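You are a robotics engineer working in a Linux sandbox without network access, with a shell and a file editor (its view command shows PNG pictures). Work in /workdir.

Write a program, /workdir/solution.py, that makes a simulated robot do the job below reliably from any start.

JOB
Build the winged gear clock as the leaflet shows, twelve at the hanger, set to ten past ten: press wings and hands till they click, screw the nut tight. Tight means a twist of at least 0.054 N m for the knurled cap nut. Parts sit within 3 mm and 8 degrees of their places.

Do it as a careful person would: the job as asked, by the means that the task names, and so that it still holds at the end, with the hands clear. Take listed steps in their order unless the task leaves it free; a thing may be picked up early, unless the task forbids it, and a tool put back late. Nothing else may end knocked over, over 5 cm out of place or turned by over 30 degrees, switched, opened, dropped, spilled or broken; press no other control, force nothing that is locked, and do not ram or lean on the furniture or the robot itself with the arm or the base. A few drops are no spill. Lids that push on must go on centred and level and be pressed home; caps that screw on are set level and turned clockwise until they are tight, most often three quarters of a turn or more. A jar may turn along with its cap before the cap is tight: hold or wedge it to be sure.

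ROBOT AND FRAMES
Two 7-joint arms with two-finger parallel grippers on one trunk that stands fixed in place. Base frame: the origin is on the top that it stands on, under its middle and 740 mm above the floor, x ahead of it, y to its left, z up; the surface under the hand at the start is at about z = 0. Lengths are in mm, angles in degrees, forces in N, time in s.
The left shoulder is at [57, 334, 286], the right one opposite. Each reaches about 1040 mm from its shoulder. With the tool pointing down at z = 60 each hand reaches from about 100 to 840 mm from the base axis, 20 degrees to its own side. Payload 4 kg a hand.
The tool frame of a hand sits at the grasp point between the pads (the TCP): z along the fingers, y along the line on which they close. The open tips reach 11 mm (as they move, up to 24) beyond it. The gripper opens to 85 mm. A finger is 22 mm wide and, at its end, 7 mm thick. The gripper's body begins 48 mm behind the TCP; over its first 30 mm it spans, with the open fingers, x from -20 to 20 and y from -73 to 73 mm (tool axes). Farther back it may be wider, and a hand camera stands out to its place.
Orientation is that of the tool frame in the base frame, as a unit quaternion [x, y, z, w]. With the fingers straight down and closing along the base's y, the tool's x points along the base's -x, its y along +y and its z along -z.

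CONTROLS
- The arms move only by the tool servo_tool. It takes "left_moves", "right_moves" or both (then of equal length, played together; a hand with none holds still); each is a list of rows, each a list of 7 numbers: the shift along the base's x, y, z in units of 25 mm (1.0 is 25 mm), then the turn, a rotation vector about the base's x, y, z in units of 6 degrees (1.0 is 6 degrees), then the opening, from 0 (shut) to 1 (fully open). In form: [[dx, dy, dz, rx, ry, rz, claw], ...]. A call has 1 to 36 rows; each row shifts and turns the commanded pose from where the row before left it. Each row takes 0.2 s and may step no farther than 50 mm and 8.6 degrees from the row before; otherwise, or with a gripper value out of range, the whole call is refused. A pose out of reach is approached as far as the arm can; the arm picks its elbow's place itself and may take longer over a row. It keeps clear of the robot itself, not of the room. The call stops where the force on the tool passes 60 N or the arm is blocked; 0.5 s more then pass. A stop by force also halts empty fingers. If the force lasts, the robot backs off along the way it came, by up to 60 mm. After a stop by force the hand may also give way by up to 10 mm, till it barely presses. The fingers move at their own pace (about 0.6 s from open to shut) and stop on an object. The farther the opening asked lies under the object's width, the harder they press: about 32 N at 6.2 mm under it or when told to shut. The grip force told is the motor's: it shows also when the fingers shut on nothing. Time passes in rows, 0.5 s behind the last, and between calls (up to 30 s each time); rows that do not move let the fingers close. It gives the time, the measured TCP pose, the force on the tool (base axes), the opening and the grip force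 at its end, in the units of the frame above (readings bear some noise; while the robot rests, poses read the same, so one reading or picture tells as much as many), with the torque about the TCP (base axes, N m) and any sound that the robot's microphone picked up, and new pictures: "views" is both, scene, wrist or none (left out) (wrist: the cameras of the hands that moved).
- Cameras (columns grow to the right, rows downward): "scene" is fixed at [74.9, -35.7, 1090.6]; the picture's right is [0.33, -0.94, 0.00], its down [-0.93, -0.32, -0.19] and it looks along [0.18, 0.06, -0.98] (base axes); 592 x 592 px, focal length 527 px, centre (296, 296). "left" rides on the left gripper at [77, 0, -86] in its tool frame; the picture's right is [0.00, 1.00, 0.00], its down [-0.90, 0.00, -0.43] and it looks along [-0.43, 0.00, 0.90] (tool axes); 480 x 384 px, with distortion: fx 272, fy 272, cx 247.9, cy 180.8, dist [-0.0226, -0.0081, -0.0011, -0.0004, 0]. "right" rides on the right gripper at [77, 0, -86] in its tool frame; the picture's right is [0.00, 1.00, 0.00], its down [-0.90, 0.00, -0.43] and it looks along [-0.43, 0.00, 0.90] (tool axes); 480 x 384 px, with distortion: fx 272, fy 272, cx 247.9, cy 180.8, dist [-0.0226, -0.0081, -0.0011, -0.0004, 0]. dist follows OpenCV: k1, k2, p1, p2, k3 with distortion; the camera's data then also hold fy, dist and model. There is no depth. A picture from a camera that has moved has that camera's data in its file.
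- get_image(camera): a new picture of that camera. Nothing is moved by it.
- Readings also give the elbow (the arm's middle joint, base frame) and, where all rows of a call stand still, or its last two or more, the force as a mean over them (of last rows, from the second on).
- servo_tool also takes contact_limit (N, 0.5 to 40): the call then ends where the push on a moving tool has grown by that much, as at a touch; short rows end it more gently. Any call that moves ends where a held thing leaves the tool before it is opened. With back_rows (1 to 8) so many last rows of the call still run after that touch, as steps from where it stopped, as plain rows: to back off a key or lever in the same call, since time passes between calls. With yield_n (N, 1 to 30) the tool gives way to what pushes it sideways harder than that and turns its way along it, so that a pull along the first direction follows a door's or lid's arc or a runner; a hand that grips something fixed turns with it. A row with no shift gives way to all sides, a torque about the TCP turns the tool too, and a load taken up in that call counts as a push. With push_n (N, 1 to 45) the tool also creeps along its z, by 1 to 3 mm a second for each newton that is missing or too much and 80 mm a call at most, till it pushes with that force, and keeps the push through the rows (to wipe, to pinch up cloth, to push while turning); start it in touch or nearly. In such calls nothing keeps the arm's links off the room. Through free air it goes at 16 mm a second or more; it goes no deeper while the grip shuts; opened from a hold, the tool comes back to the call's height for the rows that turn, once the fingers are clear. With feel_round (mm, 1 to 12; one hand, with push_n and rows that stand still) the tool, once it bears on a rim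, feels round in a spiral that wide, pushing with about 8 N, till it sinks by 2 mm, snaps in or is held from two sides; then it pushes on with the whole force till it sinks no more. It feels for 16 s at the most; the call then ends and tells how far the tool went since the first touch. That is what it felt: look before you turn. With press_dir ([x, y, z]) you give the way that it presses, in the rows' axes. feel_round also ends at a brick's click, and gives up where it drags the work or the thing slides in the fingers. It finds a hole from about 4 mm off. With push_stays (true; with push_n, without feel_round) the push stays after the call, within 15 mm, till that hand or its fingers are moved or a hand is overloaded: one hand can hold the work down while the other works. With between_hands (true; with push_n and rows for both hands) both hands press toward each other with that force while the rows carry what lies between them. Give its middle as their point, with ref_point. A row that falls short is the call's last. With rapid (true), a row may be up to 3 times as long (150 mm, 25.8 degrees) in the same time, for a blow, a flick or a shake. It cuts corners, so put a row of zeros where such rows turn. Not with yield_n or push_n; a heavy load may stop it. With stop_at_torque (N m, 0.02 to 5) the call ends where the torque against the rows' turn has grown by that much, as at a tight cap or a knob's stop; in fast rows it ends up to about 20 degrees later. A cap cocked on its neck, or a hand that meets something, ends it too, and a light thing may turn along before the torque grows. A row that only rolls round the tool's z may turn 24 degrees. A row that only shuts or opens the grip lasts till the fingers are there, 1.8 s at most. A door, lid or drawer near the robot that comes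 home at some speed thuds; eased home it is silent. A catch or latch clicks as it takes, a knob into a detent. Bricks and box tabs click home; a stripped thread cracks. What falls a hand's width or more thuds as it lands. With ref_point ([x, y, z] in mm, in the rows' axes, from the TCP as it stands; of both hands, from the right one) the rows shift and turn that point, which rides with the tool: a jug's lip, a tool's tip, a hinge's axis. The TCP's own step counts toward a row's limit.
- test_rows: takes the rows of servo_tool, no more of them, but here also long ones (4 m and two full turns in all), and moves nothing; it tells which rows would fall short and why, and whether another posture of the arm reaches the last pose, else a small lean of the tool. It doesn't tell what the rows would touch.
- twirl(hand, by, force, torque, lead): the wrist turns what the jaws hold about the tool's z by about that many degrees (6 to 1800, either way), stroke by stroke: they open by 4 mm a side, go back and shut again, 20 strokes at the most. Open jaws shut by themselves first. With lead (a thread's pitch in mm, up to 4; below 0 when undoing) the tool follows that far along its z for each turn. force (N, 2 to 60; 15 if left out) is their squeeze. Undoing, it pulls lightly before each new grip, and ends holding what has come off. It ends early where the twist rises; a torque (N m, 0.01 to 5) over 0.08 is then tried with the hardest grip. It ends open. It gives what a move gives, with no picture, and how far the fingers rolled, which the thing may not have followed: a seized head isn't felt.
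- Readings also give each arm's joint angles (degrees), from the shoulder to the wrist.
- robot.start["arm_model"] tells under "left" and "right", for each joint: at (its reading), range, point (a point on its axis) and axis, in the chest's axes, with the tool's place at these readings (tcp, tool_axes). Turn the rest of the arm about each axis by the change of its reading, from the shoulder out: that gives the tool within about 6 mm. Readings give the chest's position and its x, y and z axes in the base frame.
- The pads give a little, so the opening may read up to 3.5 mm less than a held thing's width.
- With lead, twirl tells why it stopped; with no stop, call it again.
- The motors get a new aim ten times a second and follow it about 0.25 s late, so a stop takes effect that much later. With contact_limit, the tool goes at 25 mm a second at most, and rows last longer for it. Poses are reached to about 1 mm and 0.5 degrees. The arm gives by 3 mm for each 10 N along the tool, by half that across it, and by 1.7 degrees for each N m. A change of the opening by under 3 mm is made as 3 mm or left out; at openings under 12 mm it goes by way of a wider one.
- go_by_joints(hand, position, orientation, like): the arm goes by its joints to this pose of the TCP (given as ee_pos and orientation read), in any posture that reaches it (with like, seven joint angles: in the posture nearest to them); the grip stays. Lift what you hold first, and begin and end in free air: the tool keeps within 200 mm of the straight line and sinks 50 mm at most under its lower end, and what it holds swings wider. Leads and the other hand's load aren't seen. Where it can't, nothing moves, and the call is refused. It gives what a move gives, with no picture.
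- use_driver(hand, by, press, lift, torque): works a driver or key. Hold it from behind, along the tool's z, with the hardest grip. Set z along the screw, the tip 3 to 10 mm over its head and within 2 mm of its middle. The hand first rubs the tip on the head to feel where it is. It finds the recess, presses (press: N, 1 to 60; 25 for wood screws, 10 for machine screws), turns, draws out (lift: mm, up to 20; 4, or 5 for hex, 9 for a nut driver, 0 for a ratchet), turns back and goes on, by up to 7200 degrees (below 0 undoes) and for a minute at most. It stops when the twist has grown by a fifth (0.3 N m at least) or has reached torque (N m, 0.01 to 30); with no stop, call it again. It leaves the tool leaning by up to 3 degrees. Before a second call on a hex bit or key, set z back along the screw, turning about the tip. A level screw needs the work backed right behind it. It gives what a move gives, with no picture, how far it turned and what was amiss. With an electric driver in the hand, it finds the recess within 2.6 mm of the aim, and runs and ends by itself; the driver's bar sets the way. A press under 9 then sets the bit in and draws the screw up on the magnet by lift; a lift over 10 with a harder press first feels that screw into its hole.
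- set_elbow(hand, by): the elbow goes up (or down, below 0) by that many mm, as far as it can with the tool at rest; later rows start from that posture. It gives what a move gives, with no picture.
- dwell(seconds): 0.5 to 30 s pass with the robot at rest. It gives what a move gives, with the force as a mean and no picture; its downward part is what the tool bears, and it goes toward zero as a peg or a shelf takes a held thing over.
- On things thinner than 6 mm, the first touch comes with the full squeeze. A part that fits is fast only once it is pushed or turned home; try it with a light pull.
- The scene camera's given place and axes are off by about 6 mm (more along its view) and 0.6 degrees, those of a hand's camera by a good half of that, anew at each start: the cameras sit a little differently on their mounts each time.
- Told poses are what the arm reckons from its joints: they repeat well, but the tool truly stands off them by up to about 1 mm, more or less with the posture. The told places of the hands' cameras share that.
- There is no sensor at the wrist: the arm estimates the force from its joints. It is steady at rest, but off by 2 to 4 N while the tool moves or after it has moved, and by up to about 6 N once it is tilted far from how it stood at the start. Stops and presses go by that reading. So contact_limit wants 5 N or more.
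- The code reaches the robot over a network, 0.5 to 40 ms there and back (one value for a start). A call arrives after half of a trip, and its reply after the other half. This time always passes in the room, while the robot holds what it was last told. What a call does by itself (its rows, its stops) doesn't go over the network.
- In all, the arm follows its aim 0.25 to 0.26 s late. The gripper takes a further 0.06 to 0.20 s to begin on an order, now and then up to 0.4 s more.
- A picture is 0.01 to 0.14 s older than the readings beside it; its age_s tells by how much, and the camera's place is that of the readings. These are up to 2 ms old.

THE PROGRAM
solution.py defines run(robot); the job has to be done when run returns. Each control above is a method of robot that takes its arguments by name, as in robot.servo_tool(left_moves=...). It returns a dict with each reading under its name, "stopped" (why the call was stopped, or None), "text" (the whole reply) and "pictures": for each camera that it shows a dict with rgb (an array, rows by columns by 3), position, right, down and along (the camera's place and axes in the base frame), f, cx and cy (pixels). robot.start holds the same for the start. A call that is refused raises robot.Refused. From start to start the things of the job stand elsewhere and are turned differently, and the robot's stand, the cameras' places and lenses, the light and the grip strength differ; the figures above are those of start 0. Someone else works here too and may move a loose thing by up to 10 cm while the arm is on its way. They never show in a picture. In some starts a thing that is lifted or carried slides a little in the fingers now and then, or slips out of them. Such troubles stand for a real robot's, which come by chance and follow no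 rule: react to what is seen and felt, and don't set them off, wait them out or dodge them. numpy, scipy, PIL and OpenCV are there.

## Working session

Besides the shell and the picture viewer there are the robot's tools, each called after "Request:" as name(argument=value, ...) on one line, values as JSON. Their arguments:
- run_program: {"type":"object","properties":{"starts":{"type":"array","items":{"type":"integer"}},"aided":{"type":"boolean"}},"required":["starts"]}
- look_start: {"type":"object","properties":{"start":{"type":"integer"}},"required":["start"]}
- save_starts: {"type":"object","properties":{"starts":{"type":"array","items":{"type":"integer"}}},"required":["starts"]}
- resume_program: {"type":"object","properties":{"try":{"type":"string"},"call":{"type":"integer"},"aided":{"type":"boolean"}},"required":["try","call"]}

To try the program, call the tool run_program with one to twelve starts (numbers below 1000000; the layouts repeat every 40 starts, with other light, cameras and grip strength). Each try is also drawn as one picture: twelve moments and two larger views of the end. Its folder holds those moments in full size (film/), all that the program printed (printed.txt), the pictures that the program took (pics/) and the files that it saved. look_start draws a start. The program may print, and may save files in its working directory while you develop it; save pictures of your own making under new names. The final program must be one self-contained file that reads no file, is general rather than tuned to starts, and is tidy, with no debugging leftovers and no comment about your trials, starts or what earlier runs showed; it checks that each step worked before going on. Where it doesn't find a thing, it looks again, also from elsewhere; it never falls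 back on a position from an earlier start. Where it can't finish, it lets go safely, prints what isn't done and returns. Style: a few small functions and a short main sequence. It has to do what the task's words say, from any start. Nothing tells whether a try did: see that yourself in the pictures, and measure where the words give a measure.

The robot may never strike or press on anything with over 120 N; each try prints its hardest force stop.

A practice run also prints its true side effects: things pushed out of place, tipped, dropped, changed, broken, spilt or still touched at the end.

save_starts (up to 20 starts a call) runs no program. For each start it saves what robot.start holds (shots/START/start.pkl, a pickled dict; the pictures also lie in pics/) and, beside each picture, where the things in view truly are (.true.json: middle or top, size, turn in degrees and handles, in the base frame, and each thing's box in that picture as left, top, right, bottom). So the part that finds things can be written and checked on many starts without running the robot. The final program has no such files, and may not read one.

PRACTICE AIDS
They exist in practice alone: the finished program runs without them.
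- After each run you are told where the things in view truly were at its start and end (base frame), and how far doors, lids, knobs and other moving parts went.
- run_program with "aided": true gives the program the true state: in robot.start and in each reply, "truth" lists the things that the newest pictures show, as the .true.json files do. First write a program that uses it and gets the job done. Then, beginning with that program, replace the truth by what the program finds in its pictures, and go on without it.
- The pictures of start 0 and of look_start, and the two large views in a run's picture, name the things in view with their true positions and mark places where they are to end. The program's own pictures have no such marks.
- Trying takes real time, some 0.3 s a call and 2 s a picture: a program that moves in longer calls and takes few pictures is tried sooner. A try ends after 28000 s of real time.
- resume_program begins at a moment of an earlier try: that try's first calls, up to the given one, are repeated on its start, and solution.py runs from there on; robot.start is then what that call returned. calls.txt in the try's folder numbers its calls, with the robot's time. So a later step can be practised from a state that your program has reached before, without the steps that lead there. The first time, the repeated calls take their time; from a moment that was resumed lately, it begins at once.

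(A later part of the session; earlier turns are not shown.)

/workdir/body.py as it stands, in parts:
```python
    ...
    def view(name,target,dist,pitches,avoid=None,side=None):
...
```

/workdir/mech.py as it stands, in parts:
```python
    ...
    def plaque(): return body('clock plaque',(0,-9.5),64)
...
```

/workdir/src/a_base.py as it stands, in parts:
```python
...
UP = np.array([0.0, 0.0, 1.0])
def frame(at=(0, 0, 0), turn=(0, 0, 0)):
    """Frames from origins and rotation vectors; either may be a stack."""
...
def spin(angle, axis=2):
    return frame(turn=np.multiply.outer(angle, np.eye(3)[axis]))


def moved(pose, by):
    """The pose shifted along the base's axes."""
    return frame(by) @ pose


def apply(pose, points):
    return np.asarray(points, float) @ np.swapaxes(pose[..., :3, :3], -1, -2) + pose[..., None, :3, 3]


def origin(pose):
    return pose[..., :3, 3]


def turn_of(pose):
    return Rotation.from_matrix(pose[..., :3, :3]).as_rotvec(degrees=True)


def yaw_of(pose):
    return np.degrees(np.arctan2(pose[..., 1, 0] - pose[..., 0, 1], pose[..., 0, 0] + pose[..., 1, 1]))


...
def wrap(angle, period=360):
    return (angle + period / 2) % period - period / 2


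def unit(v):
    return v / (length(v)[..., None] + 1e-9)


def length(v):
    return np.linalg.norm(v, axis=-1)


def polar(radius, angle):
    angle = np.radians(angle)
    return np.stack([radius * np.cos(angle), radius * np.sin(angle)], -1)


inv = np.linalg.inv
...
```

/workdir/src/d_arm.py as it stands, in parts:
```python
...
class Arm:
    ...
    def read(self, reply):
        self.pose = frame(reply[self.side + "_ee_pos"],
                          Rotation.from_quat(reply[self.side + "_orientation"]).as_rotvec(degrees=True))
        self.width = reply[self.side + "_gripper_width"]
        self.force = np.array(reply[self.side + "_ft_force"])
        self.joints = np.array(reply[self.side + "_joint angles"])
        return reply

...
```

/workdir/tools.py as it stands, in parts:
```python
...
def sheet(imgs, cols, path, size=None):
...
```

```bash
cd /workdir; cat > src/b_shapes.py <<'E'


# ---------------------------------------------------------------- shapes
# An edge sample is a row: point, tangent, the normals of its two faces, and how well it shows when both are seen.

def arc(radius, start=0, end=360, at=(0, 0), step=1.8):
    return at + polar(radius, np.linspace(start, end, int(np.radians(abs(end - start)) * radius / step) + 3))


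def edge(path, height, facing=1, step=2.0, crease=0.5):
    """Samples of a top (facing 1) or bottom edge; the body lies to the left of the path."""
    rows, path = [], np.asarray(path, float)
    for a, b in zip(path, path[1:]):
        count, (dx, dy) = max(1, round(length(b - a) / step)), unit(b - a)
        rows += [[*(a + (b - a) * (k + 0.5) / count), height, dx, dy, 0, 0, 0, facing, dy, -dx, 0, crease]
                 for k in range(count)]
    return np.array(rows)


def slab(path, bottom, top, step=2.0, crease=0.5):
    return np.vstack([edge(path, top, 1, step, crease), edge(path, bottom, -1, step, crease)])


def flanks(radius, bottom, top, at=(0, 0)):
    """Samples of the outline that an upright cylinder shows from any side."""
    return np.array([[*(at + polar(radius, angle)), z, *UP, *polar(1, angle - 12), 0, *polar(1, angle + 12), 0, 0]
                     for angle in range(0, 360, 24) for z in np.arange(bottom + 1.5, top - 1, 2.5)])


def hub(radius, bottom, top, bore=0):
    rows = [edge(arc(radius), top, crease=0.7), flanks(radius, bottom, top)]
    return np.vstack(rows + ([edge(arc(bore, 360, 0), top, crease=1)] if bore else []))


def mirrored(rows):
    return rows * [-1, 1, 1, -1, 1, 1, -1, 1, 1, -1, 1, 1, 1]


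def gear_edges(radius, teeth, spokes):
    corners = np.arange(4 * teeth + 1)
    rows = [slab(polar(radius - 2.4 * np.isin(corners % 4, (0, 3)), corners * 90 / teeth), 0, 3, 3), hub(7, 3, 12, 2.3)]
    for a in np.arange(spokes) * 360 / max(spokes, 1):
        b = a + 360 / spokes
        rows.append(slab([polar(8, b - 10.5), *arc(radius - 5, b - 7.2, a + 7.2, step=3)[::1], polar(8, a + 10.5)], 0, 3, 3))
    return np.vstack(rows)


def hand_edges(radius, bore, blade):
    side = slab(blade, 0, 1.8, crease=0)
    return np.vstack([side, mirrored(side), hub(radius, 0, 8, bore), edge(arc(radius, 110, 430), 0, -1, crease=0.3)])


def wing_edges():
    trailing = [(4.8, -7), (10.3, -10), (15.3, -11.7), (19.3, -11.5), (23.8, -10), (28.3, -7.5), (32.8, -3.8), (37.3, 0.7),
                (41.8, 6.5), (45.3, 13), (48.3, 20), (52.3, 29), (57.3, 44)]
    leading = [(56.3, 46), (46.3, 41.3), (36.3, 37), (28.3, 33.5), (20.3, 30.3), (14.3, 27), (9.3, 22.5), (4.3, 16), (1.3, 9)]
    return np.vstack([slab(trailing, 1, 2, crease=0), slab(leading, 2, 3, crease=0), hub(7.6, 3, 12)])


def plaque_edges():
    outline = [*arc(86, -90, -10.7, step=5), *arc(22, -90, 90, (96.2, 6), 4), *arc(86, 19, 90, step=5)]
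    side = np.vstack([slab(outline, 0, 17.5, 5, 0.2), edge(arc(10, -40, 90, (0, 94), 3), 10)])
    return np.vstack([side, mirrored(side), edge(arc(56.7, step=4), 22, step=5, crease=0)])
E
cat > src/c_vision.py <<'E'


# ---------------------------------------------------------------- seeing

RANDOM = np.random.default_rng(0)


def finger_drop(opening):
    """How far the finger tips reach beyond the tool's point."""
    return np.sqrt(57 ** 2 - (opening / 2 - 6) ** 2) - 32.9


def gripper_boxes(opening):
    """The gripper as boxes (low corner, high corner) in the tool's frame."""
    y, z = opening / 2, finger_drop(opening)
    finger = np.array([[(-11, y, z - 9), (11, y + 7, z)], [(-11, y, z - 41), (11, y + 12.5, z - 9)],
                       [(-17, y, z - 55), (17, y + 34, z - 39)], [(-20, y, -60), (20, max(y + 34, 60), z - 55)]])
    return np.vstack([finger, np.sort(finger * [1, -1, 1], 1), [[(-22, -73, -78), (22, 73, -48)]]])


class View:
    """A picture of a hand camera without distortion, with its edges at three degrees of blur."""

    def __init__(self, picture, arm):
        self.arm, self.tool = arm, arm.pose
        self.told = frame(picture["position"])
        self.told[:3, :3] = np.transpose([picture["right"], picture["down"], picture["along"]])
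        self.lens = np.array([[picture["f"], 0, picture["cx"] - 0.5], [0, picture["fy"], picture["cy"] - 0.5], [0, 0, 1]])
        size = picture["rgb"].shape[1::-1]
        maps = cv2.initUndistortRectifyMap(self.lens, np.array(picture["dist"]), None, self.lens, size, cv2.CV_32FC1)
        self.rgb = cv2.remap(picture["rgb"], *maps, cv2.INTER_CUBIC, borderMode=cv2.BORDER_REPLICATE)
        self.clear = np.zeros(size[::-1], np.float32)
        self.clear[3:-3, 3:-3] = 1
        for box in gripper_boxes(arm.width):
            self.hide(apply(self.tool, list(itertools.product(*box.T))))
        light = cv2.GaussianBlur(np.sqrt(self.rgb + np.float32(12)), (0, 0), 0.6)
        across, down = cv2.Scharr(light, -1, 1, 0) / 32, cv2.Scharr(light, -1, 0, 1) / 32
        strength = (across ** 2 + down ** 2).sum(2)
        field = np.dstack([(down ** 2 - across ** 2).sum(2), -2 * (across * down).sum(2)])
        field /= (cv2.dilate(strength, np.ones((3, 3))) + 0.1)[..., None]
        self.fields = [field, cv2.GaussianBlur(field, (0, 0), 1.3) * 1.6, cv2.GaussianBlur(field, (0, 0), 3.5) * 3.5]

    @property
    def pose(self):
        return self.told @ self.arm.mount

    def pixels(self, points):
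        rays = apply(inv(self.pose), points) @ self.lens.T
        return np.float32(rays[..., :2] / np.maximum(rays[..., 2:], 5))

    def hide(self, points):
        hull = cv2.convexHull(self.pixels(points)).round().astype(np.int32)
        cv2.fillConvexPoly(self.clear, hull, 0)
        cv2.polylines(self.clear, [hull], True, 0, 3)

    def agreement(self, edges, poses, blur):
        """For each pose (in the camera's frame): the summed match of the edges in sight, and how many those are."""
        edges, count = np.float32(edges), len(poses)
        lens = np.float32(self.lens @ poses[:, :3]).transpose(1, 0, 2)
        x, y, z = lens[..., :3] @ edges[:, :3].T + lens[..., 3:]
        dx, dy, dz = lens[..., :3] @ edges[:, 3:6].T
        z = np.maximum(z, 5)
        x, y = x / z, y / z
        dx, dy = dx - x * dz, dy - y * dz
        eye = np.float32(-origin(poses)[:, None] @ poses[:, :3, :3]).reshape(count, 3)
        first, second = (eye @ n.T > (n * edges[:, :3]).sum(1) for n in (edges[:, 6:9], edges[:, 9:12]))
        weight = ((first ^ second) + (first & second) * edges[:, 12]) * cv2.remap(self.clear, x, y, cv2.INTER_NEAREST)
        field = cv2.remap(self.fields[blur], x, y, cv2.INTER_LINEAR)
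        match = (field[..., 0] * (dx * dx - dy * dy) + field[..., 1] * 2 * dx * dy) / (dx * dx + dy * dy + 1)
        return (match * weight).sum(1), weight.sum(1)


def match(edges, poses, views, blur=0, mounts=np.eye(4)):
    """How well each pose lays the edges on those of the pictures: about 0 by chance, 1 at best."""
    scores = []
    for some in np.array_split(np.arange(len(poses)), len(poses) * len(edges) // 60000 + 1):
        sums = sum(np.array(view.agreement(edges, (inv(view.pose @ mounts) @ poses)[some], blur)) for view in views)
        scores.append(sums[0] / (sums[1] + 0.1 * len(edges)))
    return np.concatenate(scores)


def climb(score, spread, rounds=16, count=96):
    """The numbers near zero with the best score, by a cloud of trials that follows the best of them."""
    mean, cover = np.zeros(len(spread)), np.diag(np.square(spread) + 1e-12)
    for _ in range(rounds):
        trials = mean + RANDOM.normal(size=(count, len(mean))) @ np.linalg.cholesky(cover).T
        best = trials[np.argsort(-score(trials))[:count // 6]]
        cover = 0.4 * cover + 0.6 * (best - mean).T @ (best - mean) / len(best)
        mean = best.mean(0)
    return mean
E
cat > dev.py <<'E'
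import pickle,glob,time,sys,types
for f in ('a_base','b_shapes','c_vision'): exec(open(f'/workdir/src/{f}.py').read())
from tools import sheet
np.set_printoptions(precision=2,suppress=True,linewidth=170)
RUNS=sorted(glob.glob('/workdir/runs/00[789]*'))
def load(run):
    log=pickle.load(open(run+'/log.pkl','rb'))
    arms={s:types.SimpleNamespace(mount=np.eye(4),side=s) for s in ('left','right')}
    try:
        for s,m in pickle.load(open(run+'/mounts.pkl','rb')).items(): arms[s].mount=m
    except FileNotFoundError: pass
    T={}
    for l in log:
        A=arms[l['side']]; A.pose=l['pose']; A.width=l['width']
        l['view']=View(l['pic'],A); T.update({t['name']:t for t in l['truth']}); l['T']=dict(T)
    return log,arms
def tplaque(T): t=T['clock plaque']; return frame(t['centre'])@spin(t['yaw'])@frame([0,-9.5,-32])
def draw(view,edges,pose,z=2,box=None,col=(0,0,255)):
    P=apply(pose,edges[:,:3]); eye=origin(inv(pose)@view.pose)
    a,b=[((eye-edges[:,:3])*n).sum(1)>0 for n in (edges[:,6:9],edges[:,9:12])]
    w=(a^b)+(a&b)*edges[:,12]
    uv=view.pixels(P); im=view.rgb[:,:,::-1].copy(); im=np.uint8(255*(im/255)**.75); im[view.clear==0]=im[view.clear==0]*[1,1,0.6]+[30,0,0]
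    o=np.zeros(2) if box is None else uv.mean(0)-box
    sz=(480*z,384*z) if box is None else (int(2*box*z),)*2
    im=cv2.warpAffine(im,np.array([[z,0,-o[0]*z],[0,z,-o[1]*z]]),sz,flags=cv2.INTER_CUBIC)
    for p,k in zip((uv-o)*z,w):
        if k>0 and abs(p).max()<3000: cv2.circle(im,(int(p[0]*16),int(p[1]*16)),14,col if k==1 else (0,255,0),-1,cv2.LINE_AA,4)
    return im
E
cat > t1.py <<'E'
from dev import *
E=plaque_edges(); print(len(E))
ims=[]
for run in RUNS:
    log,arms=load(run)
    for s,A in arms.items():
        A.mount=np.eye(4)
        L=[l for l in log if l['name']=='plaque' and l['side']==s]
        t=tplaque(L[-1]['T']); L=[l for l in L if length(origin(tplaque(l['T']))-origin(t))<2]
        V=[l['view'] for l in L]; P=t; t0=time.time()
        for blur,k in ((2,1),(1,.5),(0,.2)):
            sh=lambda d:(P@frame(d[...,:3]*[1,1,0],d[...,:3]*[0,0,.6]),frame(d[...,3:6],d[...,6:]))
            d=climb(lambda d:match(E,sh(d)[0],V,blur,sh(d)[1]),k*np.array([3,3,2,3,3,4,.5,.5,.5]),30)
            P,m=sh(d); A.mount=A.mount@m
        print(run[-8:],s,len(V),match(E,P[None],V),origin(inv(t)@P)[:2],round(wrap(yaw_of(P)-yaw_of(t)),2),origin(A.mount),turn_of(A.mount),round(time.time()-t0,1))
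        if len(ims)<4: ims+=[draw(v,E,P) for v in V[:2]]
    pickle.dump({s:A.mount for s,A in arms.items()},open(run+'/mounts.pkl','wb'))
sheet(ims,2,'v/s.png')
E
python t1.py
```

```text
397
7_start7 left 4 [0.68] [-0.04 -0.22] 0.15 [-1.83  1.73 -4.29] [ 0.18 -0.08  0.04] 0.2
7_start7 right 4 [0.69] [0.89 1.98] -0.31 [ 0.55  2.03 -5.26] [ 0.37 -0.74  0.55] 0.2
8_start0 left 4 [0.68] [0.6  0.79] -0.58 [-0.19 -0.04 -8.53] [-0.44 -0.03 -0.02] 0.2
8_start0 right 4 [0.7] [0.45 0.29] 0.44 [ 0.47 -0.49 -1.55] [-0.41  0.52 -0.53] 0.2
_start17 left 4 [0.69] [-0.1   0.61] 0.29 [2.12 2.23 5.72] [0.25 0.2  0.01] 0.2
_start17 right 4 [0.67] [0.14 0.99] 0.33 [-0.33  1.87 -6.39] [-0.25  0.11  0.1 ] 0.2
8_start2 left 4 [0.7] [-0.34  1.5 ] -0.12 [ 2.73  0.1  -5.49] [-0.38 -0.17 -0.11] 0.2
8_start2 right 4 [0.7] [0.83 1.78] -0.76 [ 0.13 -0.55 -2.89] [-0.05 -0.13  0.98] 0.2
8_start5 left 4 [0.69] [0.38 1.02] -0.32 [ 2.34 -0.26 -4.16] [-0.1   0.05  0.99] 0.2
8_start5 right 4 [0.7] [1.25 1.65] -0.51 [ 1.4  -0.09  0.83] [ 0.34 -0.59  0.89] 0.2
_start13 left 4 [0.69] [-0.6   0.38] -0.58 [ 2.   -2.66 -7.5 ] [-0.06 -0.24  0.39] 0.2
_start13 right 4 [0.7] [-0.6  -0.08] 0.1 [-1.3  -0.85 -3.75] [-0.28 -0.13 -0.25] 0.2
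_start18 left 4 [0.7] [-0.44 -0.01] 0.21 [-0.29 -2.7  -5.62] [-0.11  0.19 -0.32] 0.2
_start18 right 4 [0.7] [-0.89 -0.24] -0.3 [-1.46 -2.24  4.17] [ 0.3  -0.38  0.59] 0.2
_start22 left 4 [0.69] [0.15 0.32] 0.41 [-2.46  0.33 -2.11] [-0.25 -0.19 -0.26] 0.2
_start22 right 4 [0.7] [1.67 0.17] 0.98 [-7.48  2.55 -3.7 ] [-0.04  0.29 -0.68] 0.2
_start26 left 4 [0.68] [-0.33  0.52] 0.16 [-1.33 -7.09 -6.17] [-0.21 -0.23  0.4 ] 0.2
_start26 right 4 [0.69] [-0.61 -0.37] 0.59 [ 3.78 -1.   -8.52] [-0.09 -0.03 -0.12] 0.2
_start37 left 4 [0.69] [-0.72  1.28] 0.03 [-2.36 -1.17  0.37] [ 0.02 -0.09 -0.24] 0.2
_start37 right 4 [0.69] [-2.39  1.89] -0.75 [-0.22 -4.13 -5.76] [-0.03 -0.07  0.34] 0.2
_start38 left 4 [0.69] [0.15 0.35] -0.4 [ 1.41  0.86 -4.6 ] [-0.05 -0.11  0.08] 0.2
_start38 right 4 [0.69] [0.17 0.17] 0.31 [-0.76  3.28  0.32] [-0.16 -0.12 -0.19] 0.2
```

View /workdir/v/s.png

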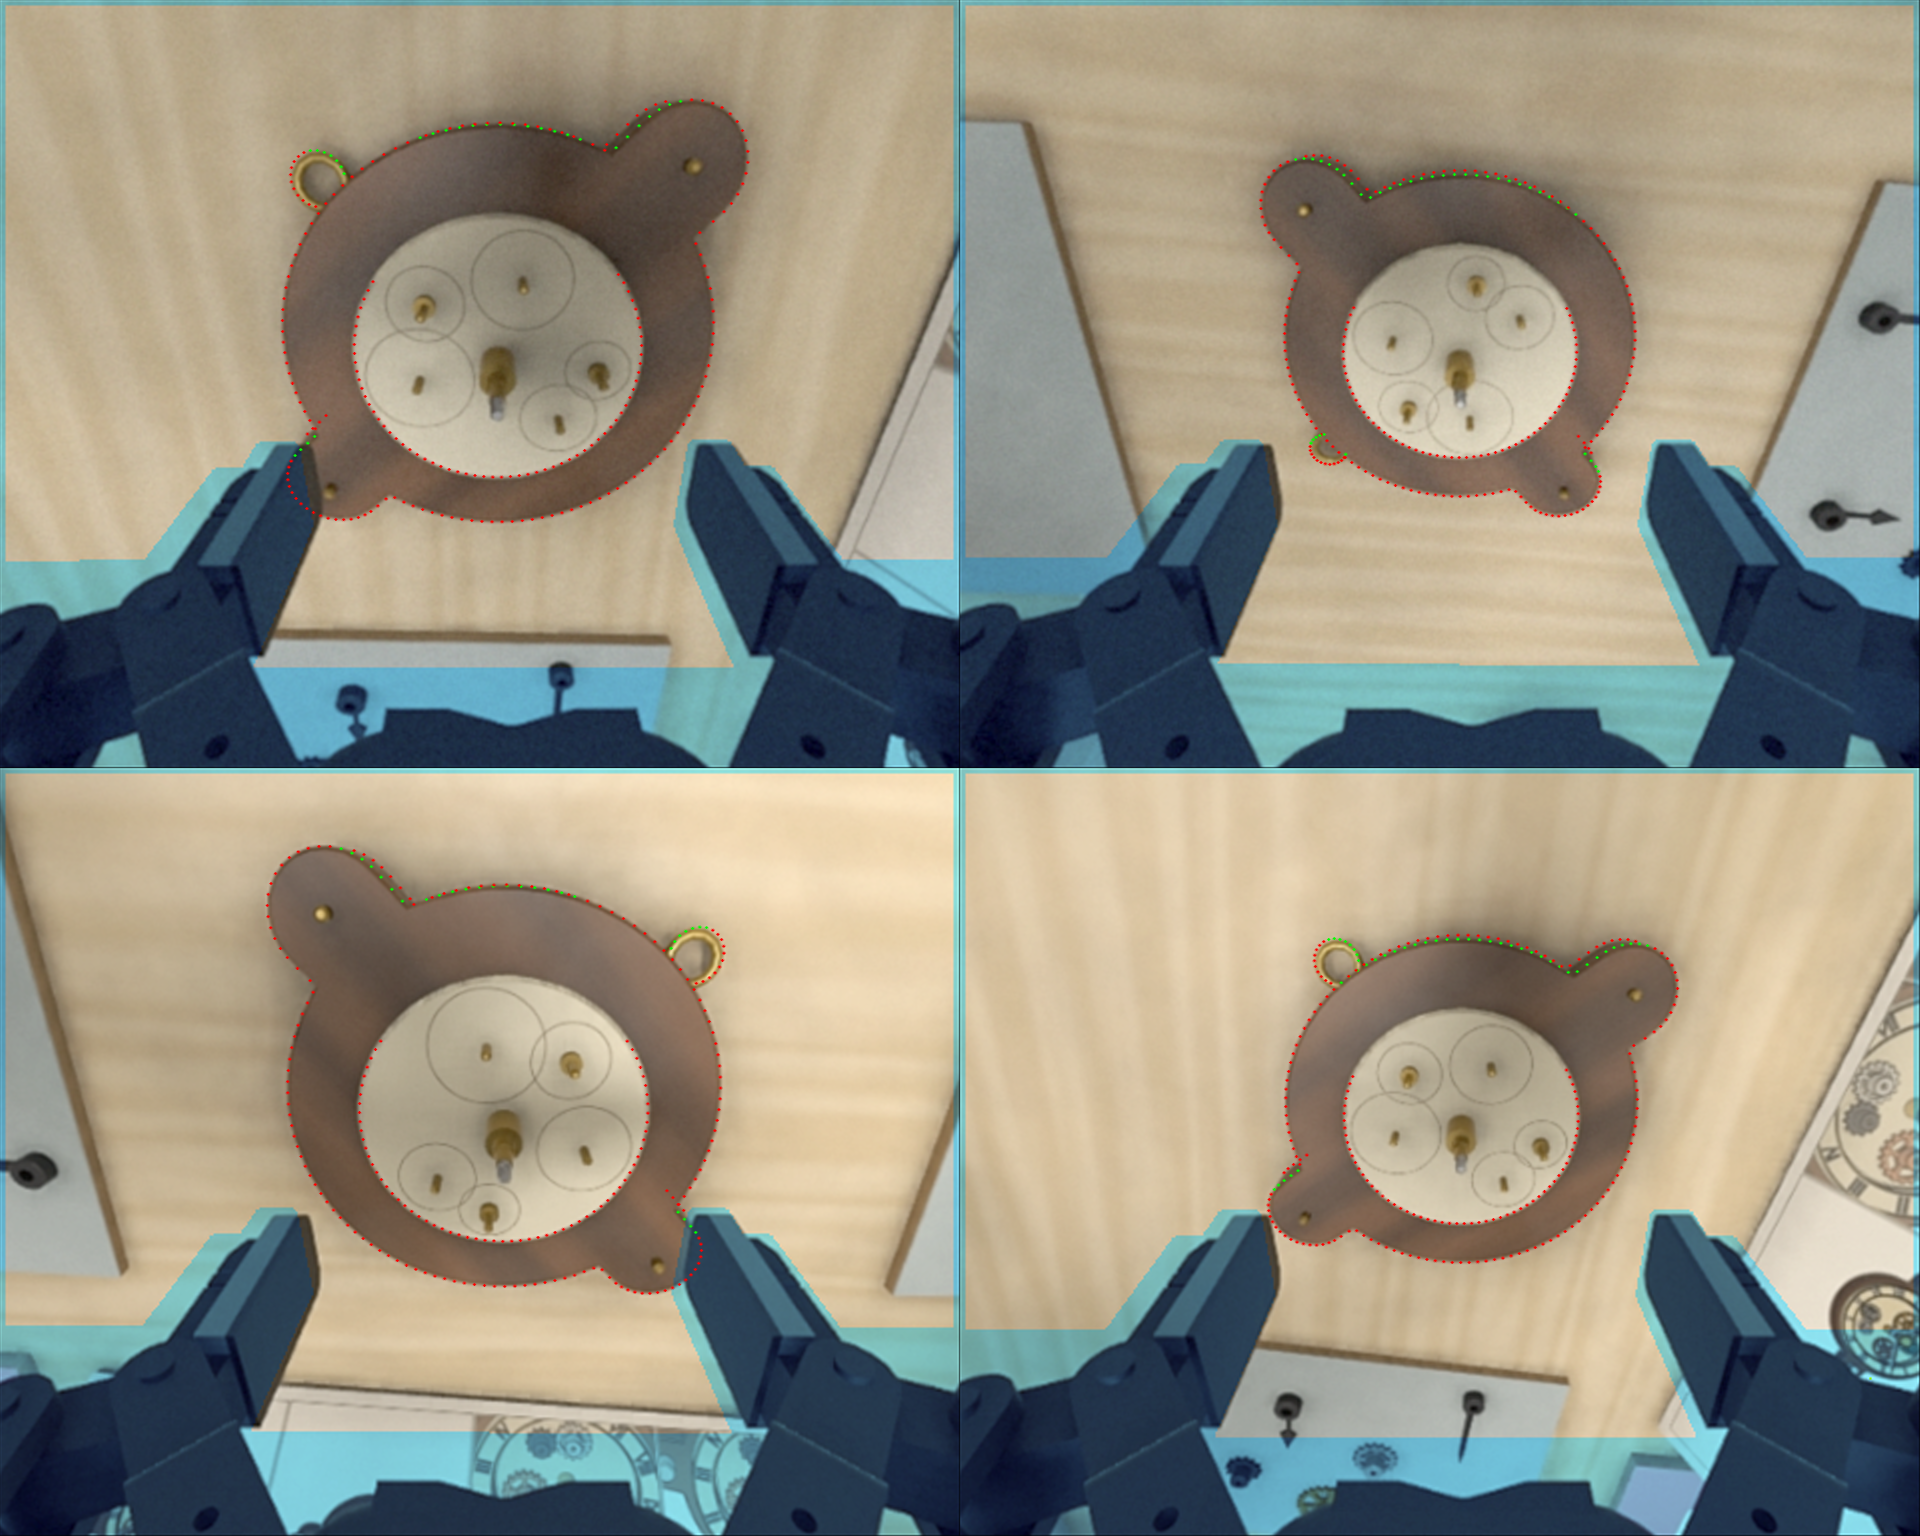

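```bash
cd /workdir; cat > geo.py <<'E'
from dev import *
from scipy.ndimage import map_coordinates
names='R top ex ey er dial dz fy fz fx ft'.split()
g0=np.array([85.5,17.5,96,6,22,56.5,22, 42.5,11,11,7.])
def circ(r,a0,a1,n,at=(0,0)): return at+polar(r,np.linspace(a0,a1,n+1))
def line(a,b,n1,n2,n,cr):
    a,b=np.array(a,float),np.array(b,float)
    return np.array([[*(a+(b-a)*(k+.5)/n),*unit(b-a),*n1,*n2,cr] for k in range(n)])
def models(g):
    R,top,ex,ey,er,dial,dz,fy,fz,fx,ft=g
    side=np.vstack([slab(p,0,top,99,0) for p in (circ(R,-90,-14,24),circ(er,-90,90,18,(ex,ey)),circ(R,22,80,18))])
    P=np.vstack([side,mirrored(side),edge(circ(dial,0,360,72),dz,step=99,crease=0)])
    F=[]
    for s in (1,-1):
        F+=[line((fx,s*fy,fz),(fx,s*(fy+ft),fz),(0,0,1),(1,0,0),4,0),line((fx,s*fy,fz),(-fx,s*fy,fz),(0,0,1),(0,-s,0),10,0),
            line((-fx,s*fy,fz),(-fx,s*fy,fz-30),(-1,0,0),(0,-s,0),12,0),line((fx,s*(fy+ft),fz),(fx,s*(fy+ft),fz-8),(1,0,0),(0,s,0),4,0)]
    return P,np.vstack(F)
def proj(v,mount,pose,E):
    M=inv(v.told@mount)@pose
    def px(p): r=apply(M,p)@v.lens.T; return r[:,:2]/r[:,2:]
    return px(E[:,:3]),px(E[:,:3]+.05*E[:,3:6]),origin(inv(M))
cams=[]
for run in RUNS:
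    log,arms=load(run)
    for s,A in arms.items():
        L=[l for l in log if l['side']==s and l['name'] in('plaque','survey')]
        t=tplaque(L[-1]['T']); L=[l for l in L if 'clock plaque' in l['T'] and length(origin(tplaque(l['T']))-origin(t))<2]
        for l in L: l['view'].fields=l['view'].fields[:1]
        cams.append(dict(V=[l['view'] for l in L],t=t,x=np.r_[0,0,0,origin(A.mount),turn_of(A.mount)],run=run,s=s))
g=g0.copy()
def poses(c,x): return c['t']@frame([x[0],x[1],0],[0,0,x[2]]),frame(x[3:6],x[6:9])
for it,rng in enumerate((4,3,2,1.5,1.5,1.2,1.2)):
    n=len(g); H=np.zeros((n+9*len(cams),)*2); b=np.zeros(len(H)); rs=[]
    MS=[models(g)]+[models(g+1e-2*e) for e in np.eye(n)]
    for ci,c in enumerate(cams):
        obs=[]
        for v in c['V']:
            for k in (0,1):
                E=MS[0][k]; P,m=poses(c,c['x']); uv,uv2,eye=proj(v,m,[P,v.tool][k],E)
                t=unit(uv2-uv); nn=t[:,::-1]*[-1,1]; ss=np.arange(-rng-1,rng+1.01,.1)
                q=uv[:,None]+nn[:,None]*ss[None,:,None]
                f=cv2.remap(v.fields[0],np.float32(q[...,0]),np.float32(q[...,1]),cv2.INTER_LINEAR)
                pr=f[...,0]*(t[:,:1]**2-t[:,1:]**2)+f[...,1]*2*t[:,:1]*t[:,1:]
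                pr=cv2.GaussianBlur(pr,(15,1),4); j=pr[:,10:-10].argmax(1)+10
                a1,a2=[((eye-E[:,:3])*x).sum(1)>0 for x in (E[:,6:9],E[:,9:12])]
                ok=(a1^a2)&(j>10)&(j<len(ss)-11)&(pr.max(1)>.5)
                if k==0: ok&=cv2.remap(v.clear,np.float32(uv[:,:1]),np.float32(uv[:,1:]),0)[:,0]>0
                obs.append((v,k,uv+nn*ss[j][:,None],nn,ok))
        def res(x,M):
            P,m=poses(c,x); return np.concatenate([((proj(v,m,[P,v.tool][k],M[k])[0]-p)*nn).sum(1)[ok] for v,k,p,nn,ok in obs])
        r=res(c['x'],MS[0]); J=np.array([(res(c['x'],M)-r)/1e-2 for M in MS[1:]]+[(res(c['x']+1e-3*e,MS[0])-r)/1e-3 for e in np.eye(9)]).T
        w=1/(1+(r/(.3*rng))**2); idx=np.r_[:n,n+9*ci:n+9*ci+9]
        H[np.ix_(idx,idx)]+=J.T@(J*w[:,None]); b[idx]-=J.T@(r*w); rs.append(r)
        pw=np.r_[0,0,0,1/3,1/3,1/4,2.5,2.5,2.5]**2*5; H[idx[n:],idx[n:]]+=pw; b[idx[n:]]-=pw*c['x']
    H[:n,:n]+=np.eye(n)*1e-3
    d=np.linalg.solve(H,b); g+=d[:n]
    for ci,c in enumerate(cams): c['x']+=d[n+9*ci:n+9*ci+9]
    print(np.median(abs(np.concatenate(rs))).round(3),dict(zip(names,g.round(2).tolist())))
X=np.array([c['x'] for c in cams]); print(X); print(X.mean(0),X.std(0))
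pickle.dump({(c['run'],c['s']):c['x'] for c in cams},open('geo.pkl','wb'))
E
python geo.py
```

```text
0.9 {'R': 85.67, 'top': 15.79, 'ex': 95.95, 'ey': 6.01, 'er': 21.7, 'dial': 56.83, 'dz': 20.37, 'fy': 42.46, 'fz': 11.94, 'fx': 10.9, 'ft': 6.63}
0.3 {'R': 85.68, 'top': 15.65, 'ex': 95.94, 'ey': 6.02, 'er': 21.7, 'dial': 56.83, 'dz': 20.29, 'fy': 42.5, 'fz': 11.85, 'fx': 10.96, 'ft': 6.37}
0.2 {'R': 85.68, 'top': 15.64, 'ex': 95.93, 'ey': 6.02, 'er': 21.7, 'dial': 56.82, 'dz': 20.32, 'fy': 42.56, 'fz': 11.86, 'fx': 11.08, 'ft': 6.16}
0.2 {'R': 85.68, 'top': 15.63, 'ex': 95.92, 'ey': 6.02, 'er': 21.7, 'dial': 56.81, 'dz': 20.35, 'fy': 42.62, 'fz': 11.93, 'fx': 11.21, 'ft': 5.97}
0.2 {'R': 85.67, 'top': 15.64, 'ex': 95.91, 'ey': 6.02, 'er': 21.71, 'dial': 56.8, 'dz': 20.37, 'fy': 42.68, 'fz': 11.98, 'fx': 11.29, 'ft': 5.85}
0.2 {'R': 85.67, 'top': 15.64, 'ex': 95.91, 'ey': 6.02, 'er': 21.71, 'dial': 56.8, 'dz': 20.39, 'fy': 42.71, 'fz': 12.0, 'fx': 11.34, 'ft': 5.78}
0.2 {'R': 85.68, 'top': 15.64, 'ex': 95.9, 'ey': 6.02, 'er': 21.71, 'dial': 56.79, 'dz': 20.4, 'fy': 42.73, 'fz': 12.03, 'fx': 11.38, 'ft': 5.72}
[[-0.02 -0.27 -0.14 -0.93  1.46 -2.    0.23 -0.29  0.25]
 [ 0.96  1.91  0.26  0.31  1.16 -2.71  0.31 -0.64 -0.05]
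 [ 0.61  0.74 -0.43 -0.43  0.59 -6.02 -0.17  0.03 -0.14]
 [ 0.52  0.37 -0.36  0.9   0.46  0.84 -0.06  0.36  0.3 ]
 [-0.02  0.6   0.37  2.16  1.97  8.18  0.33  0.18 -0.05]
 [ 0.15  0.98  0.24  0.35  2.08 -3.79 -0.07 -0.06  0.19]
 [-0.39  1.48  0.11  1.96  0.83 -3.06 -0.08  0.03 -0.23]
 [ 0.77  1.82  0.22 -0.28 -0.27 -0.52  0.17  0.02  0.06]
 [ 0.31  0.99  0.35  1.74 -0.31 -1.78  0.01  0.22  0.36]
 [ 1.18  1.67  0.28  1.29 -0.59  3.29  0.39 -0.52  0.14]
 [-0.58  0.25 -0.22  1.28 -3.46 -5.07 -0.08 -0.06  0.04]
 [-0.61 -0.05 -0.35 -0.54 -1.98 -1.19 -0.38 -0.31  0.2 ]
 [-0.38 -0.09  0.04 -0.42 -2.62 -3.07  0.03  0.18 -0.11]
 [-0.72 -0.2   0.08 -2.89 -2.34  6.39  0.4  -0.05  0.31]
 [ 0.16  0.3   0.51 -1.35  0.53  0.14 -0.07 -0.42 -0.4 ]
 [ 1.69  0.03  0.47 -5.45  2.18 -1.22  0.04 -0.13 -0.34]
 [-0.32  0.44  0.31 -2.01 -6.96 -3.69 -0.07 -0.09  0.31]
 [-0.57 -0.48  0.36  2.26 -1.35 -6.21 -0.03  0.25  0.22]
 [-0.77  1.33 -0.2  -2.59 -1.57  2.81  0.04 -0.06  0.07]
 [-2.51  1.78 -0.22 -0.87 -4.22 -3.43  0.08  0.08 -0.12]
 [ 0.16  0.38  0.08  1.23  0.63 -2.21  0.02 -0.02 -0.31]
 [ 0.13  0.23 -0.1   0.1   1.25  2.66 -0.47 -0.33  0.12]]
[-0.01  0.64  0.08 -0.19 -0.57 -0.98  0.03 -0.07  0.04] [0.84 0.73 0.28 1.84 2.26 3.66 0.22 0.25 0.22]
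```

```bash
cd /workdir; python - <<'E'
s=open('geo.py').read()
s=s.replace("names='R top ex ey er dial dz fy fz fx ft'.split()","names='R top ex ey er dial dz fy fz fx ft bot dz0 fx2'.split()").replace("42.5,11,11,7.])","42.5,11.5,11,6.5,0,18,11])")
s=s.replace("R,top,ex,ey,er,dial,dz,fy,fz,fx,ft=g","R,top,ex,ey,er,dial,dz,fy,fz,fx,ft,bot,dz0,fx2=g").replace("slab(p,0,top","slab(p,bot,top").replace("edge(circ(dial,0,360,72),dz,step=99,crease=0)","slab(circ(dial,0,360,72),dz0,dz,99,0)")
s=s.replace("(-fx,s","(-fx2,s")
s=s.replace("x=np.r_[0,0,0,origin(A.mount),turn_of(A.mount)]","x=np.r_[OLD[run,s],0]").replace("cams=[]","cams=[];OLD=pickle.load(open('geo.pkl','rb'))").replace("frame([x[0],x[1],0]","frame([x[0],x[1],x[9]]")
s=s.replace("9*len","10*len").replace("np.eye(9)","np.eye(10)").replace("n+9*ci:n+9*ci+9","n+10*ci:n+10*ci+10").replace("2.5,2.5,2.5]","2.5,2.5,2.5,1]").replace("'geo.pkl','wb'","'geo2.pkl','wb'").replace("(4,3,2,1.5,1.5,1.2,1.2)","(3,2,1.5,1.5,1.2)")
open('geo2.py','w').write(s)
E
python geo2.py | tail -26
```

```text
0.2 {'R': 85.84, 'top': 16.4, 'ex': 95.98, 'ey': 6.02, 'er': 21.84, 'dial': 56.94, 'dz': 21.12, 'fy': 46.67, 'fz': 19.85, 'fx': 4.06, 'ft': 7.36, 'bot': 2.04, 'dz0': 20.63, 'fx2': 19.32}
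0.2 {'R': 85.84, 'top': 16.39, 'ex': 95.98, 'ey': 6.02, 'er': 21.84, 'dial': 56.94, 'dz': 21.11, 'fy': 46.61, 'fz': 19.7, 'fx': 4.1, 'ft': 7.37, 'bot': 2.05, 'dz0': 20.66, 'fx2': 19.18}
0.2 {'R': 85.84, 'top': 16.35, 'ex': 95.97, 'ey': 6.02, 'er': 21.84, 'dial': 56.93, 'dz': 21.08, 'fy': 46.37, 'fz': 19.18, 'fx': 4.39, 'ft': 7.38, 'bot': 2.02, 'dz0': 20.64, 'fx2': 18.68}
[[ 0.03 -0.16 -0.17 -1.1   2.07 -3.77  0.24 -0.25  0.29  0.81]
 [ 0.89  1.95  0.21  0.39  1.59 -3.89  0.33 -0.66  0.01  0.04]
 [ 0.64  0.78 -0.45 -0.38  0.71 -7.16 -0.21  0.01 -0.13 -0.06]
 [ 0.46  0.34 -0.33  1.11  0.7   0.1  -0.05  0.31  0.26 -0.4 ]
 [-0.06  0.66  0.32  2.5   2.41  7.64  0.41  0.11 -0.01 -0.57]
 [ 0.14  1.01  0.26  0.31  2.4  -4.98 -0.06 -0.05  0.17  0.05]
 [-0.32  1.46  0.09  2.18  1.08 -4.07 -0.1  -0.02 -0.25 -0.12]
 [ 0.78  1.84  0.2  -0.33 -0.09 -1.69  0.13  0.04  0.08  0.16]
 [ 0.41  1.02  0.31  1.98 -0.   -3.45 -0.03  0.18  0.38  0.62]
 [ 1.17  1.68  0.28  1.39 -0.27  2.69  0.44 -0.54  0.12 -0.52]
 [-0.61  0.34 -0.24  1.36 -2.86 -6.39 -0.04 -0.08  0.09  0.18]
 [-0.56 -0.08 -0.32 -0.58 -1.77 -1.91 -0.36 -0.31  0.18 -0.5 ]
 [-0.41 -0.05  0.03 -0.36 -2.61 -4.05 -0.02  0.17 -0.09 -0.14]
 [-0.76 -0.26  0.09 -3.02 -2.    5.12  0.38 -0.04  0.3   0.3 ]
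 [ 0.14  0.28  0.58 -1.76  0.93 -0.73 -0.03 -0.31 -0.43 -0.23]
 [ 1.74  0.09  0.49 -5.87  2.26 -2.24 -0.01 -0.05 -0.34  0.02]
 [-0.33  0.47  0.37 -2.11 -7.34 -4.81 -0.21 -0.07  0.3   0.06]
 [-0.64 -0.47  0.39  2.38 -1.07 -7.15 -0.03  0.21  0.2  -0.16]
 [-0.77  1.29 -0.22 -2.76 -1.3   1.8   0.05 -0.03  0.11 -0.02]
 [-2.48  1.83 -0.28 -0.93 -4.42 -4.34 -0.02  0.08 -0.07 -0.09]
 [ 0.11  0.33  0.04  1.37  1.   -3.57  0.01 -0.05 -0.29  0.32]
 [ 0.2   0.23 -0.02 -0.06  2.03  1.5  -0.38 -0.29  0.06  0.23]]
[-0.01  0.66  0.07 -0.19 -0.3  -2.06  0.02 -0.07  0.04 -0.  ] [0.84 0.73 0.29 2.   2.41 3.77 0.22 0.23 0.22 0.34]
```

```bash
cd /workdir; sed -i 's/    H\[:n,:n\]+=np.eye(n)\*1e-3/    H[:n,:n]+=np.diag([1e9 if k in ("fx","fx2") else 1e-3 for k in names])/' geo2.py; python geo2.py | sed -n '5p;$p'
```

```text
0.2 {'R': 85.84, 'top': 16.37, 'ex': 95.97, 'ey': 6.02, 'er': 21.84, 'dial': 56.93, 'dz': 21.09, 'fy': 42.67, 'fz': 10.69, 'fx': 11.0, 'ft': 6.26, 'bot': 2.03, 'dz0': 20.69, 'fx2': 11.0}
[-0.01  0.65  0.07 -0.16 -0.34 -2.07  0.01 -0.08  0.04 -0.  ] [0.84 0.73 0.29 1.84 2.29 3.58 0.22 0.25 0.22 0.33]
```

```bash
cd /workdir; python - <<'E'
s=open('src/b_shapes.py').read()
i=s.index('def plaque_edges')
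s=s[:i]+'''def nut_edges():
    return np.vstack([hub(9, 0, 13), edge(arc(9), 0, -1), edge(arc(2.6, 360, 0, step=1), 0, -1, crease=1)])


def numeral_strokes(text):
    """The straight strokes of a Roman numeral, as (angle at its foot, angle at its head) from its middle."""
    strokes, at = [], 0
    for letter in text:
        wide = 3.4 if letter == "I" else 6.3
        strokes += [np.add(at + wide / 2, ends) for ends in
                    {"I": [(0, 0)], "V": [(0, -2.1), (0, 2.1)], "X": [(2.1, -2.1), (-2.1, 2.1)]}[letter]]
        at += wide
    return np.array(strokes) - at / 2


def ring_edges():
    return np.vstack([slab(arc(76, step=4), 0, 11, 5), slab(arc(58, 360, 0, step=4), 0, 11, 5)])


def plaque_edges():
    outline = [*arc(85.8, -90, -10.7, step=5), *arc(21.8, -90, 90, (96, 6), 4), *arc(85.8, 19, 83, step=5)]
    side = np.vstack([slab(outline, 2, 16.4, 5, 0), edge(arc(10, -40, 90, (0, 94), 3), 10, crease=0)])
    return np.vstack([side, mirrored(side), slab(arc(56.9, step=4), 20.7, 21.1, 5, 0)])


def finger_edges():
    """The outline of the open fingers' tips as the hand's camera sees it, in the tool's frame."""
    corners = np.array([(11, 48.9, 2.7), (11, 48.9, 10.7), (11, 42.65, 10.7), (-11, 42.65, 10.7), (-11, 42.65, -19)])
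    return np.array([[*(a + (b - a) * k), *unit(b - a), *UP, *-UP, 0] for side in (corners, corners * [1, -1, 1])
                     for a, b in zip(side, side[1:]) for k in np.arange(1, length(b - a) - 0.5, 1.5) / length(b - a)])


class Thing:
    """Something to be found: its edges, and its pose once it has been seen."""

    def __init__(self, name, edges):
        self.name, self.edges, self.pose = name, edges, None
        self.points = edges[:, :3]
        self.middle = (self.points.min(0) + self.points.max(0)) / 2
        self.size = length(self.points - self.middle).max()


class Part(Thing):
    """A part with its hub (radius, lowest height for the finger tips, top) and its seat on the plaque."""

    def __init__(self, name, edges, colour, hub, seat, symmetry=1):
        super().__init__(name, edges)
        self.colour, self.hub, self.seat, self.symmetry = colour, hub, seat, symmetry


def gear(name, colour, radius, teeth, spokes, pin, height):
    return Part(name, gear_edges(radius, teeth, spokes), colour, (7, 3, 12), frame((*polar(*pin), height)), spokes or teeth)


def clock_parts():
    """The parts in the leaflet's order."""
    hour = hand_edges(9, 4.2, [(2, 9), (1.7, 28.5), (6, 32.3), (0, 46.5)])
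    minute = hand_edges(7.5, 3.2, [(2.5, 7.5), (2.1, 58), (0, 67)])
    return [gear("steel gear", "grey", 16, 16, 4, (36, -90), 22),
            gear("copper gear", "red", 19, 18, 5, (34, 30), 22),
            gear("brass gear", "gold", 22, 22, 6, (32, 150), 22),
            Part("numeral ring", ring_edges(), None, (9, 0, 11), frame((0, 0, 18))),
            Part("left wing", mirrored(wing_edges()), "grey", (7.6, 4, 12), frame((-98, 6, 18))),
            Part("right wing", wing_edges(), "grey", (7.6, 4, 12), frame((98, 6, 18))),
            gear("black gear", "dark", 13, 12, 0, (40, -50), 26),
            gear("verdigris gear", "green", 15, 14, 4, (36, 95), 26),
            Part("hour hand", hour, "dark", (9, 0, 8), frame((0, 0, 39)) @ spin(55)),
            Part("minute hand", minute, "dark", (7.5, 0, 8), frame((0, 0, 47)) @ spin(-60)),
            Part("cap nut", nut_edges(), "gold", (9, 0, 13), frame((0, 0, 60.5)), 12)]
'''
open('src/b_shapes.py','w').write(s)
s=open('src/c_vision.py').read()
s+='''

def nudged(thing, poses, steps):
    """The poses shifted, and turned about the thing's middle, by steps in mm at its rim."""
    middle = apply(poses, [thing.middle])[..., 0, :]
    return frame(middle + steps[..., :3], steps[..., 3:] * 57 / thing.size) @ moved(poses, -middle)


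def settle(thing, views, pose, spread, blur=0):
    """The best pose near the given one."""
    steps = climb(lambda steps: match(thing.edges, nudged(thing, pose, steps), views, blur), spread)
    return nudged(thing, pose, steps)


def search(thing, views, seeds, spread, blurs=(1, 1, 1, 1, 0, 0)):
    """The best pose that grows from the seeds, and its match."""
    poses = seeds[np.argsort(-match(thing.edges[::2], seeds, views, blurs[0]))]
    for blur, keep, share in zip(blurs, (160, 100, 60, 30, 12, 6), (1, 0.8, 0.6, 0.5, 0.4, 0.25)):
        steps = RANDOM.normal(size=(len(poses[:keep]), 40, 6)) * spread * share
        steps[:, 0] = 0
        trials = nudged(thing, poses[:keep, None], steps)
        scores = match(thing.edges, trials.reshape(-1, 4, 4), views, blur).reshape(-1, 40)
        poses = trials[np.arange(len(scores)), scores.argmax(1)][np.argsort(-scores.max(1))]
    poses = np.array([settle(thing, views, pose, np.multiply(spread, 0.3)) for pose in poses[:3]])
    scores = match(thing.edges, poses, views)
    return poses[scores.argmax()], scores.max()


def resting_poses(part, spot, scatter, count=12000):
    """Ways in which a part may lie about the spot: flat, leaning off an edge, on its side or upside down."""
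    kind = RANDOM.choice(4, count, p=(0.35, 0.35, 0.2, 0.1))
    tilt = np.choose(kind, (0, RANDOM.uniform(3, 36, count), 90, RANDOM.uniform(130, 200, count).clip(0, 180)))
    yaw, way = RANDOM.uniform(0, 360, (2, count))
    if "hand" in part.name:
        way = np.where(kind == 2, RANDOM.choice((0, 180), count), way)
    poses = spin(yaw) @ spin(tilt, 1) @ spin(way)
    shift = np.r_[spot[:2], 0] + RANDOM.normal(size=(count, 3)) * scatter - apply(poses, [part.middle])[:, 0]
    shift[:, 2] = np.where(kind == 1, 0, RANDOM.choice((0, 8), count)) - (poses[:, 2, :3] @ part.points[::4].T).min(1)
    return moved(poses, shift)


def calibrate(arm, plaque, views):
    """Finds how the camera sits on the hand, from the fingers and the plaque as they show from several sides."""
    fingers = finger_edges()
    for blur, spread in (2, 3), (1, 1.5), (0, 0.6):
        def poses(steps):
            return plaque.pose @ frame(steps[..., :3] * [1, 1, 0], steps[..., :3] * [0, 0, 0.6])

        def mounts(steps):
            return frame(steps[..., 3:6] + 115 * UP, steps[..., 6:] * 0.2) @ frame(-115 * UP)

        def score(steps):
            return match(plaque.edges, poses(steps), views, blur, mounts(steps)) + sum(
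                match(fingers, np.tile(view.tool, (len(steps), 1, 1)), [view], blur, mounts(steps)) for view in views) / 12

        steps = climb(score, [spread] * 9, 40, 144)
        plaque.pose, arm.mount = poses(steps), arm.mount @ mounts(steps)
    return match(plaque.edges, plaque.pose[None], views)[0]
'''
open('src/c_vision.py','w').write(s)
E
sed -i 's/frame(\[0,-9.5,-32\])/frame([0,-9,-32])/' dev.py
cat > t1.py <<'E'
from dev import *
G=pickle.load(open('geo2.pkl','rb'))
PL=Thing('plaque',plaque_edges())
D=[]
for run in RUNS:
    log,arms=load(run)
    for s,A in arms.items():
        A.mount=np.eye(4)
        L=[l for l in log if l['name']=='plaque' and l['side']==s]
        t=tplaque(L[-1]['T']); L=[l for l in L if length(origin(tplaque(l['T']))-origin(t))<2]
        V=[l['view'] for l in L]; PL.pose=t@frame([4,-3,0],[0,0,2]); t0=time.time()
        sc=calibrate(A,PL,V); P=PL.pose; x=G[run,s]
        g=frame(x[3:6],x[6:9]); d=inv(g)@A.mount
        D.append([sc,*origin(inv(t)@P)[:2],wrap(yaw_of(P)-yaw_of(t)),*apply(d,[115*UP])[0]-115*UP,*turn_of(d),time.time()-t0])
    pickle.dump({s:A.mount for s,A in arms.items()},open(run+'/mounts.pkl','wb'))
D=np.array(D); print(D.mean(0));print(D.std(0)); print(abs(D).max(0))
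E
python t1.py
```

```text
[ 0.73 -0.01  0.16  0.2   0.08  0.04  0.01  0.01 -0.03 -0.14  0.71]
[0.01 0.83 0.72 0.62 0.45 0.32 0.37 0.11 0.18 0.68 0.03]
[0.75 2.45 1.43 1.28 1.14 0.94 0.91 0.25 0.41 1.58 0.75]
```

```bash
cd /workdir; python - <<'E'
s=open('src/c_vision.py').read()
s=s.replace("cover = 0.4 * cover + 0.6 * (best - mean).T @ (best - mean) / len(best)","stride = best.mean(0) - mean\n        cover = 0.5 * cover + 0.5 * (best - mean).T @ (best - mean) / len(best) + np.outer(stride, stride)")
s=s.replace("for blur, spread in (2, 3), (1, 1.5), (0, 0.6):","for blur, spread in (2, 3), (1, 1.5), (0, 1):")
open('src/c_vision.py','w').write(s)
E
python t1.py
```

```text
[ 0.73 -0.01  0.18  0.13 -0.15  0.02  0.03  0.    0.07 -0.03  0.68]
[0.01 0.82 0.7  0.54 0.65 0.24 0.33 0.1  0.25 0.48 0.03]
[0.75 2.44 1.46 1.29 1.59 0.47 0.86 0.18 0.53 1.39 0.74]
```

```bash
cd /workdir; python - <<'E'
s=open('src/c_vision.py').read()
s=s.replace("""    fingers = finger_edges()
""","""    fingers = finger_edges()
    for view in views:
        view.clear[:] = 1
""")
open('src/c_vision.py','w').write(s)
E
python t1.py; sed -i 's/ + np.outer(stride, stride)//' src/c_vision.py; python t1.py
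```

```text
[ 0.72 -0.02  0.17  0.1  -0.02 -0.14  0.08 -0.07  0.   -0.03  0.65]
[0.02 0.83 0.71 0.53 0.47 0.21 0.3  0.1  0.2  0.41 0.02]
[0.75 2.52 1.41 1.76 1.3  0.55 0.79 0.26 0.46 1.13 0.68]
[ 0.72 -0.02  0.17  0.1  -0.02 -0.15  0.08 -0.07  0.   -0.03  0.66]
[0.02 0.83 0.71 0.53 0.47 0.21 0.3  0.1  0.2  0.41 0.02]
[0.75 2.52 1.41 1.75 1.28 0.55 0.79 0.26 0.45 1.13 0.7 ]
```

```bash
cd /workdir; sed -i 's|for view in views) / 12|for view in views) / 2|' src/c_vision.py; cat >> t1.py <<'E'
print(np.array(F).mean(0),np.array(S).std(0),abs(np.array(S)).max(0))
E
python - <<'E'
s=open('/workdir/t1.py').read()
s=s.replace("D=[]","D=[];F=[];S=[]").replace("        g=frame(x","""        F.append(np.mean([match(finger_edges(),v.tool[None],[v])[0] for v in V]))
        for v in V:
            p=settle(PL,[v],P,[.7,.7,0,0,0,.7]); S.append([*(origin(p)-origin(P))[:2],wrap(yaw_of(p)-yaw_of(P))])
        g=frame(x""")
open('/workdir/t1.py','w').write(s)
E
python t1.py
```

```text
[ 0.7  -0.02  0.15  0.22 -0.14 -0.56  0.28 -0.24  0.07 -0.14  0.7 ]
[0.03 0.83 0.71 0.44 0.56 0.48 0.39 0.2  0.22 0.39 0.03]
[0.74 2.54 1.38 1.18 1.72 1.47 1.23 0.6  0.66 1.01 0.76]
0.35628837 [0.14 0.15 0.08] [0.5  0.49 0.24]
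```

```bash
cd /workdir; cat > t2.py <<'E'
from dev import *
G=pickle.load(open('geo2.pkl','rb'))
ims=[]
for run in RUNS[:3]:
    log,arms=load(run)
    for s,A in arms.items():
        x=G[run,s]; A.mount=frame(x[3:6],x[6:9])
        v=[l for l in log if l['name']=='plaque' and l['side']==s][1]['view']; v.clear[:]=1
        im=draw(v,finger_edges(),v.tool,z=4); print(match(finger_edges(),v.tool[None],[v]),[l['width'] for l in log if l['view'] is v])
        ims.append(np.hstack([im[840:1360,420:740],im[840:1360,1260:1580]]))
sheet(ims,3,'v/s.png')
E
python t2.py
```

```text
[0.61] [85.2]
[0.31] [85.2]
[0.59] [85.3]
[0.4] [85.3]
[0.39] [85.2]
[0.17] [85.2]
```

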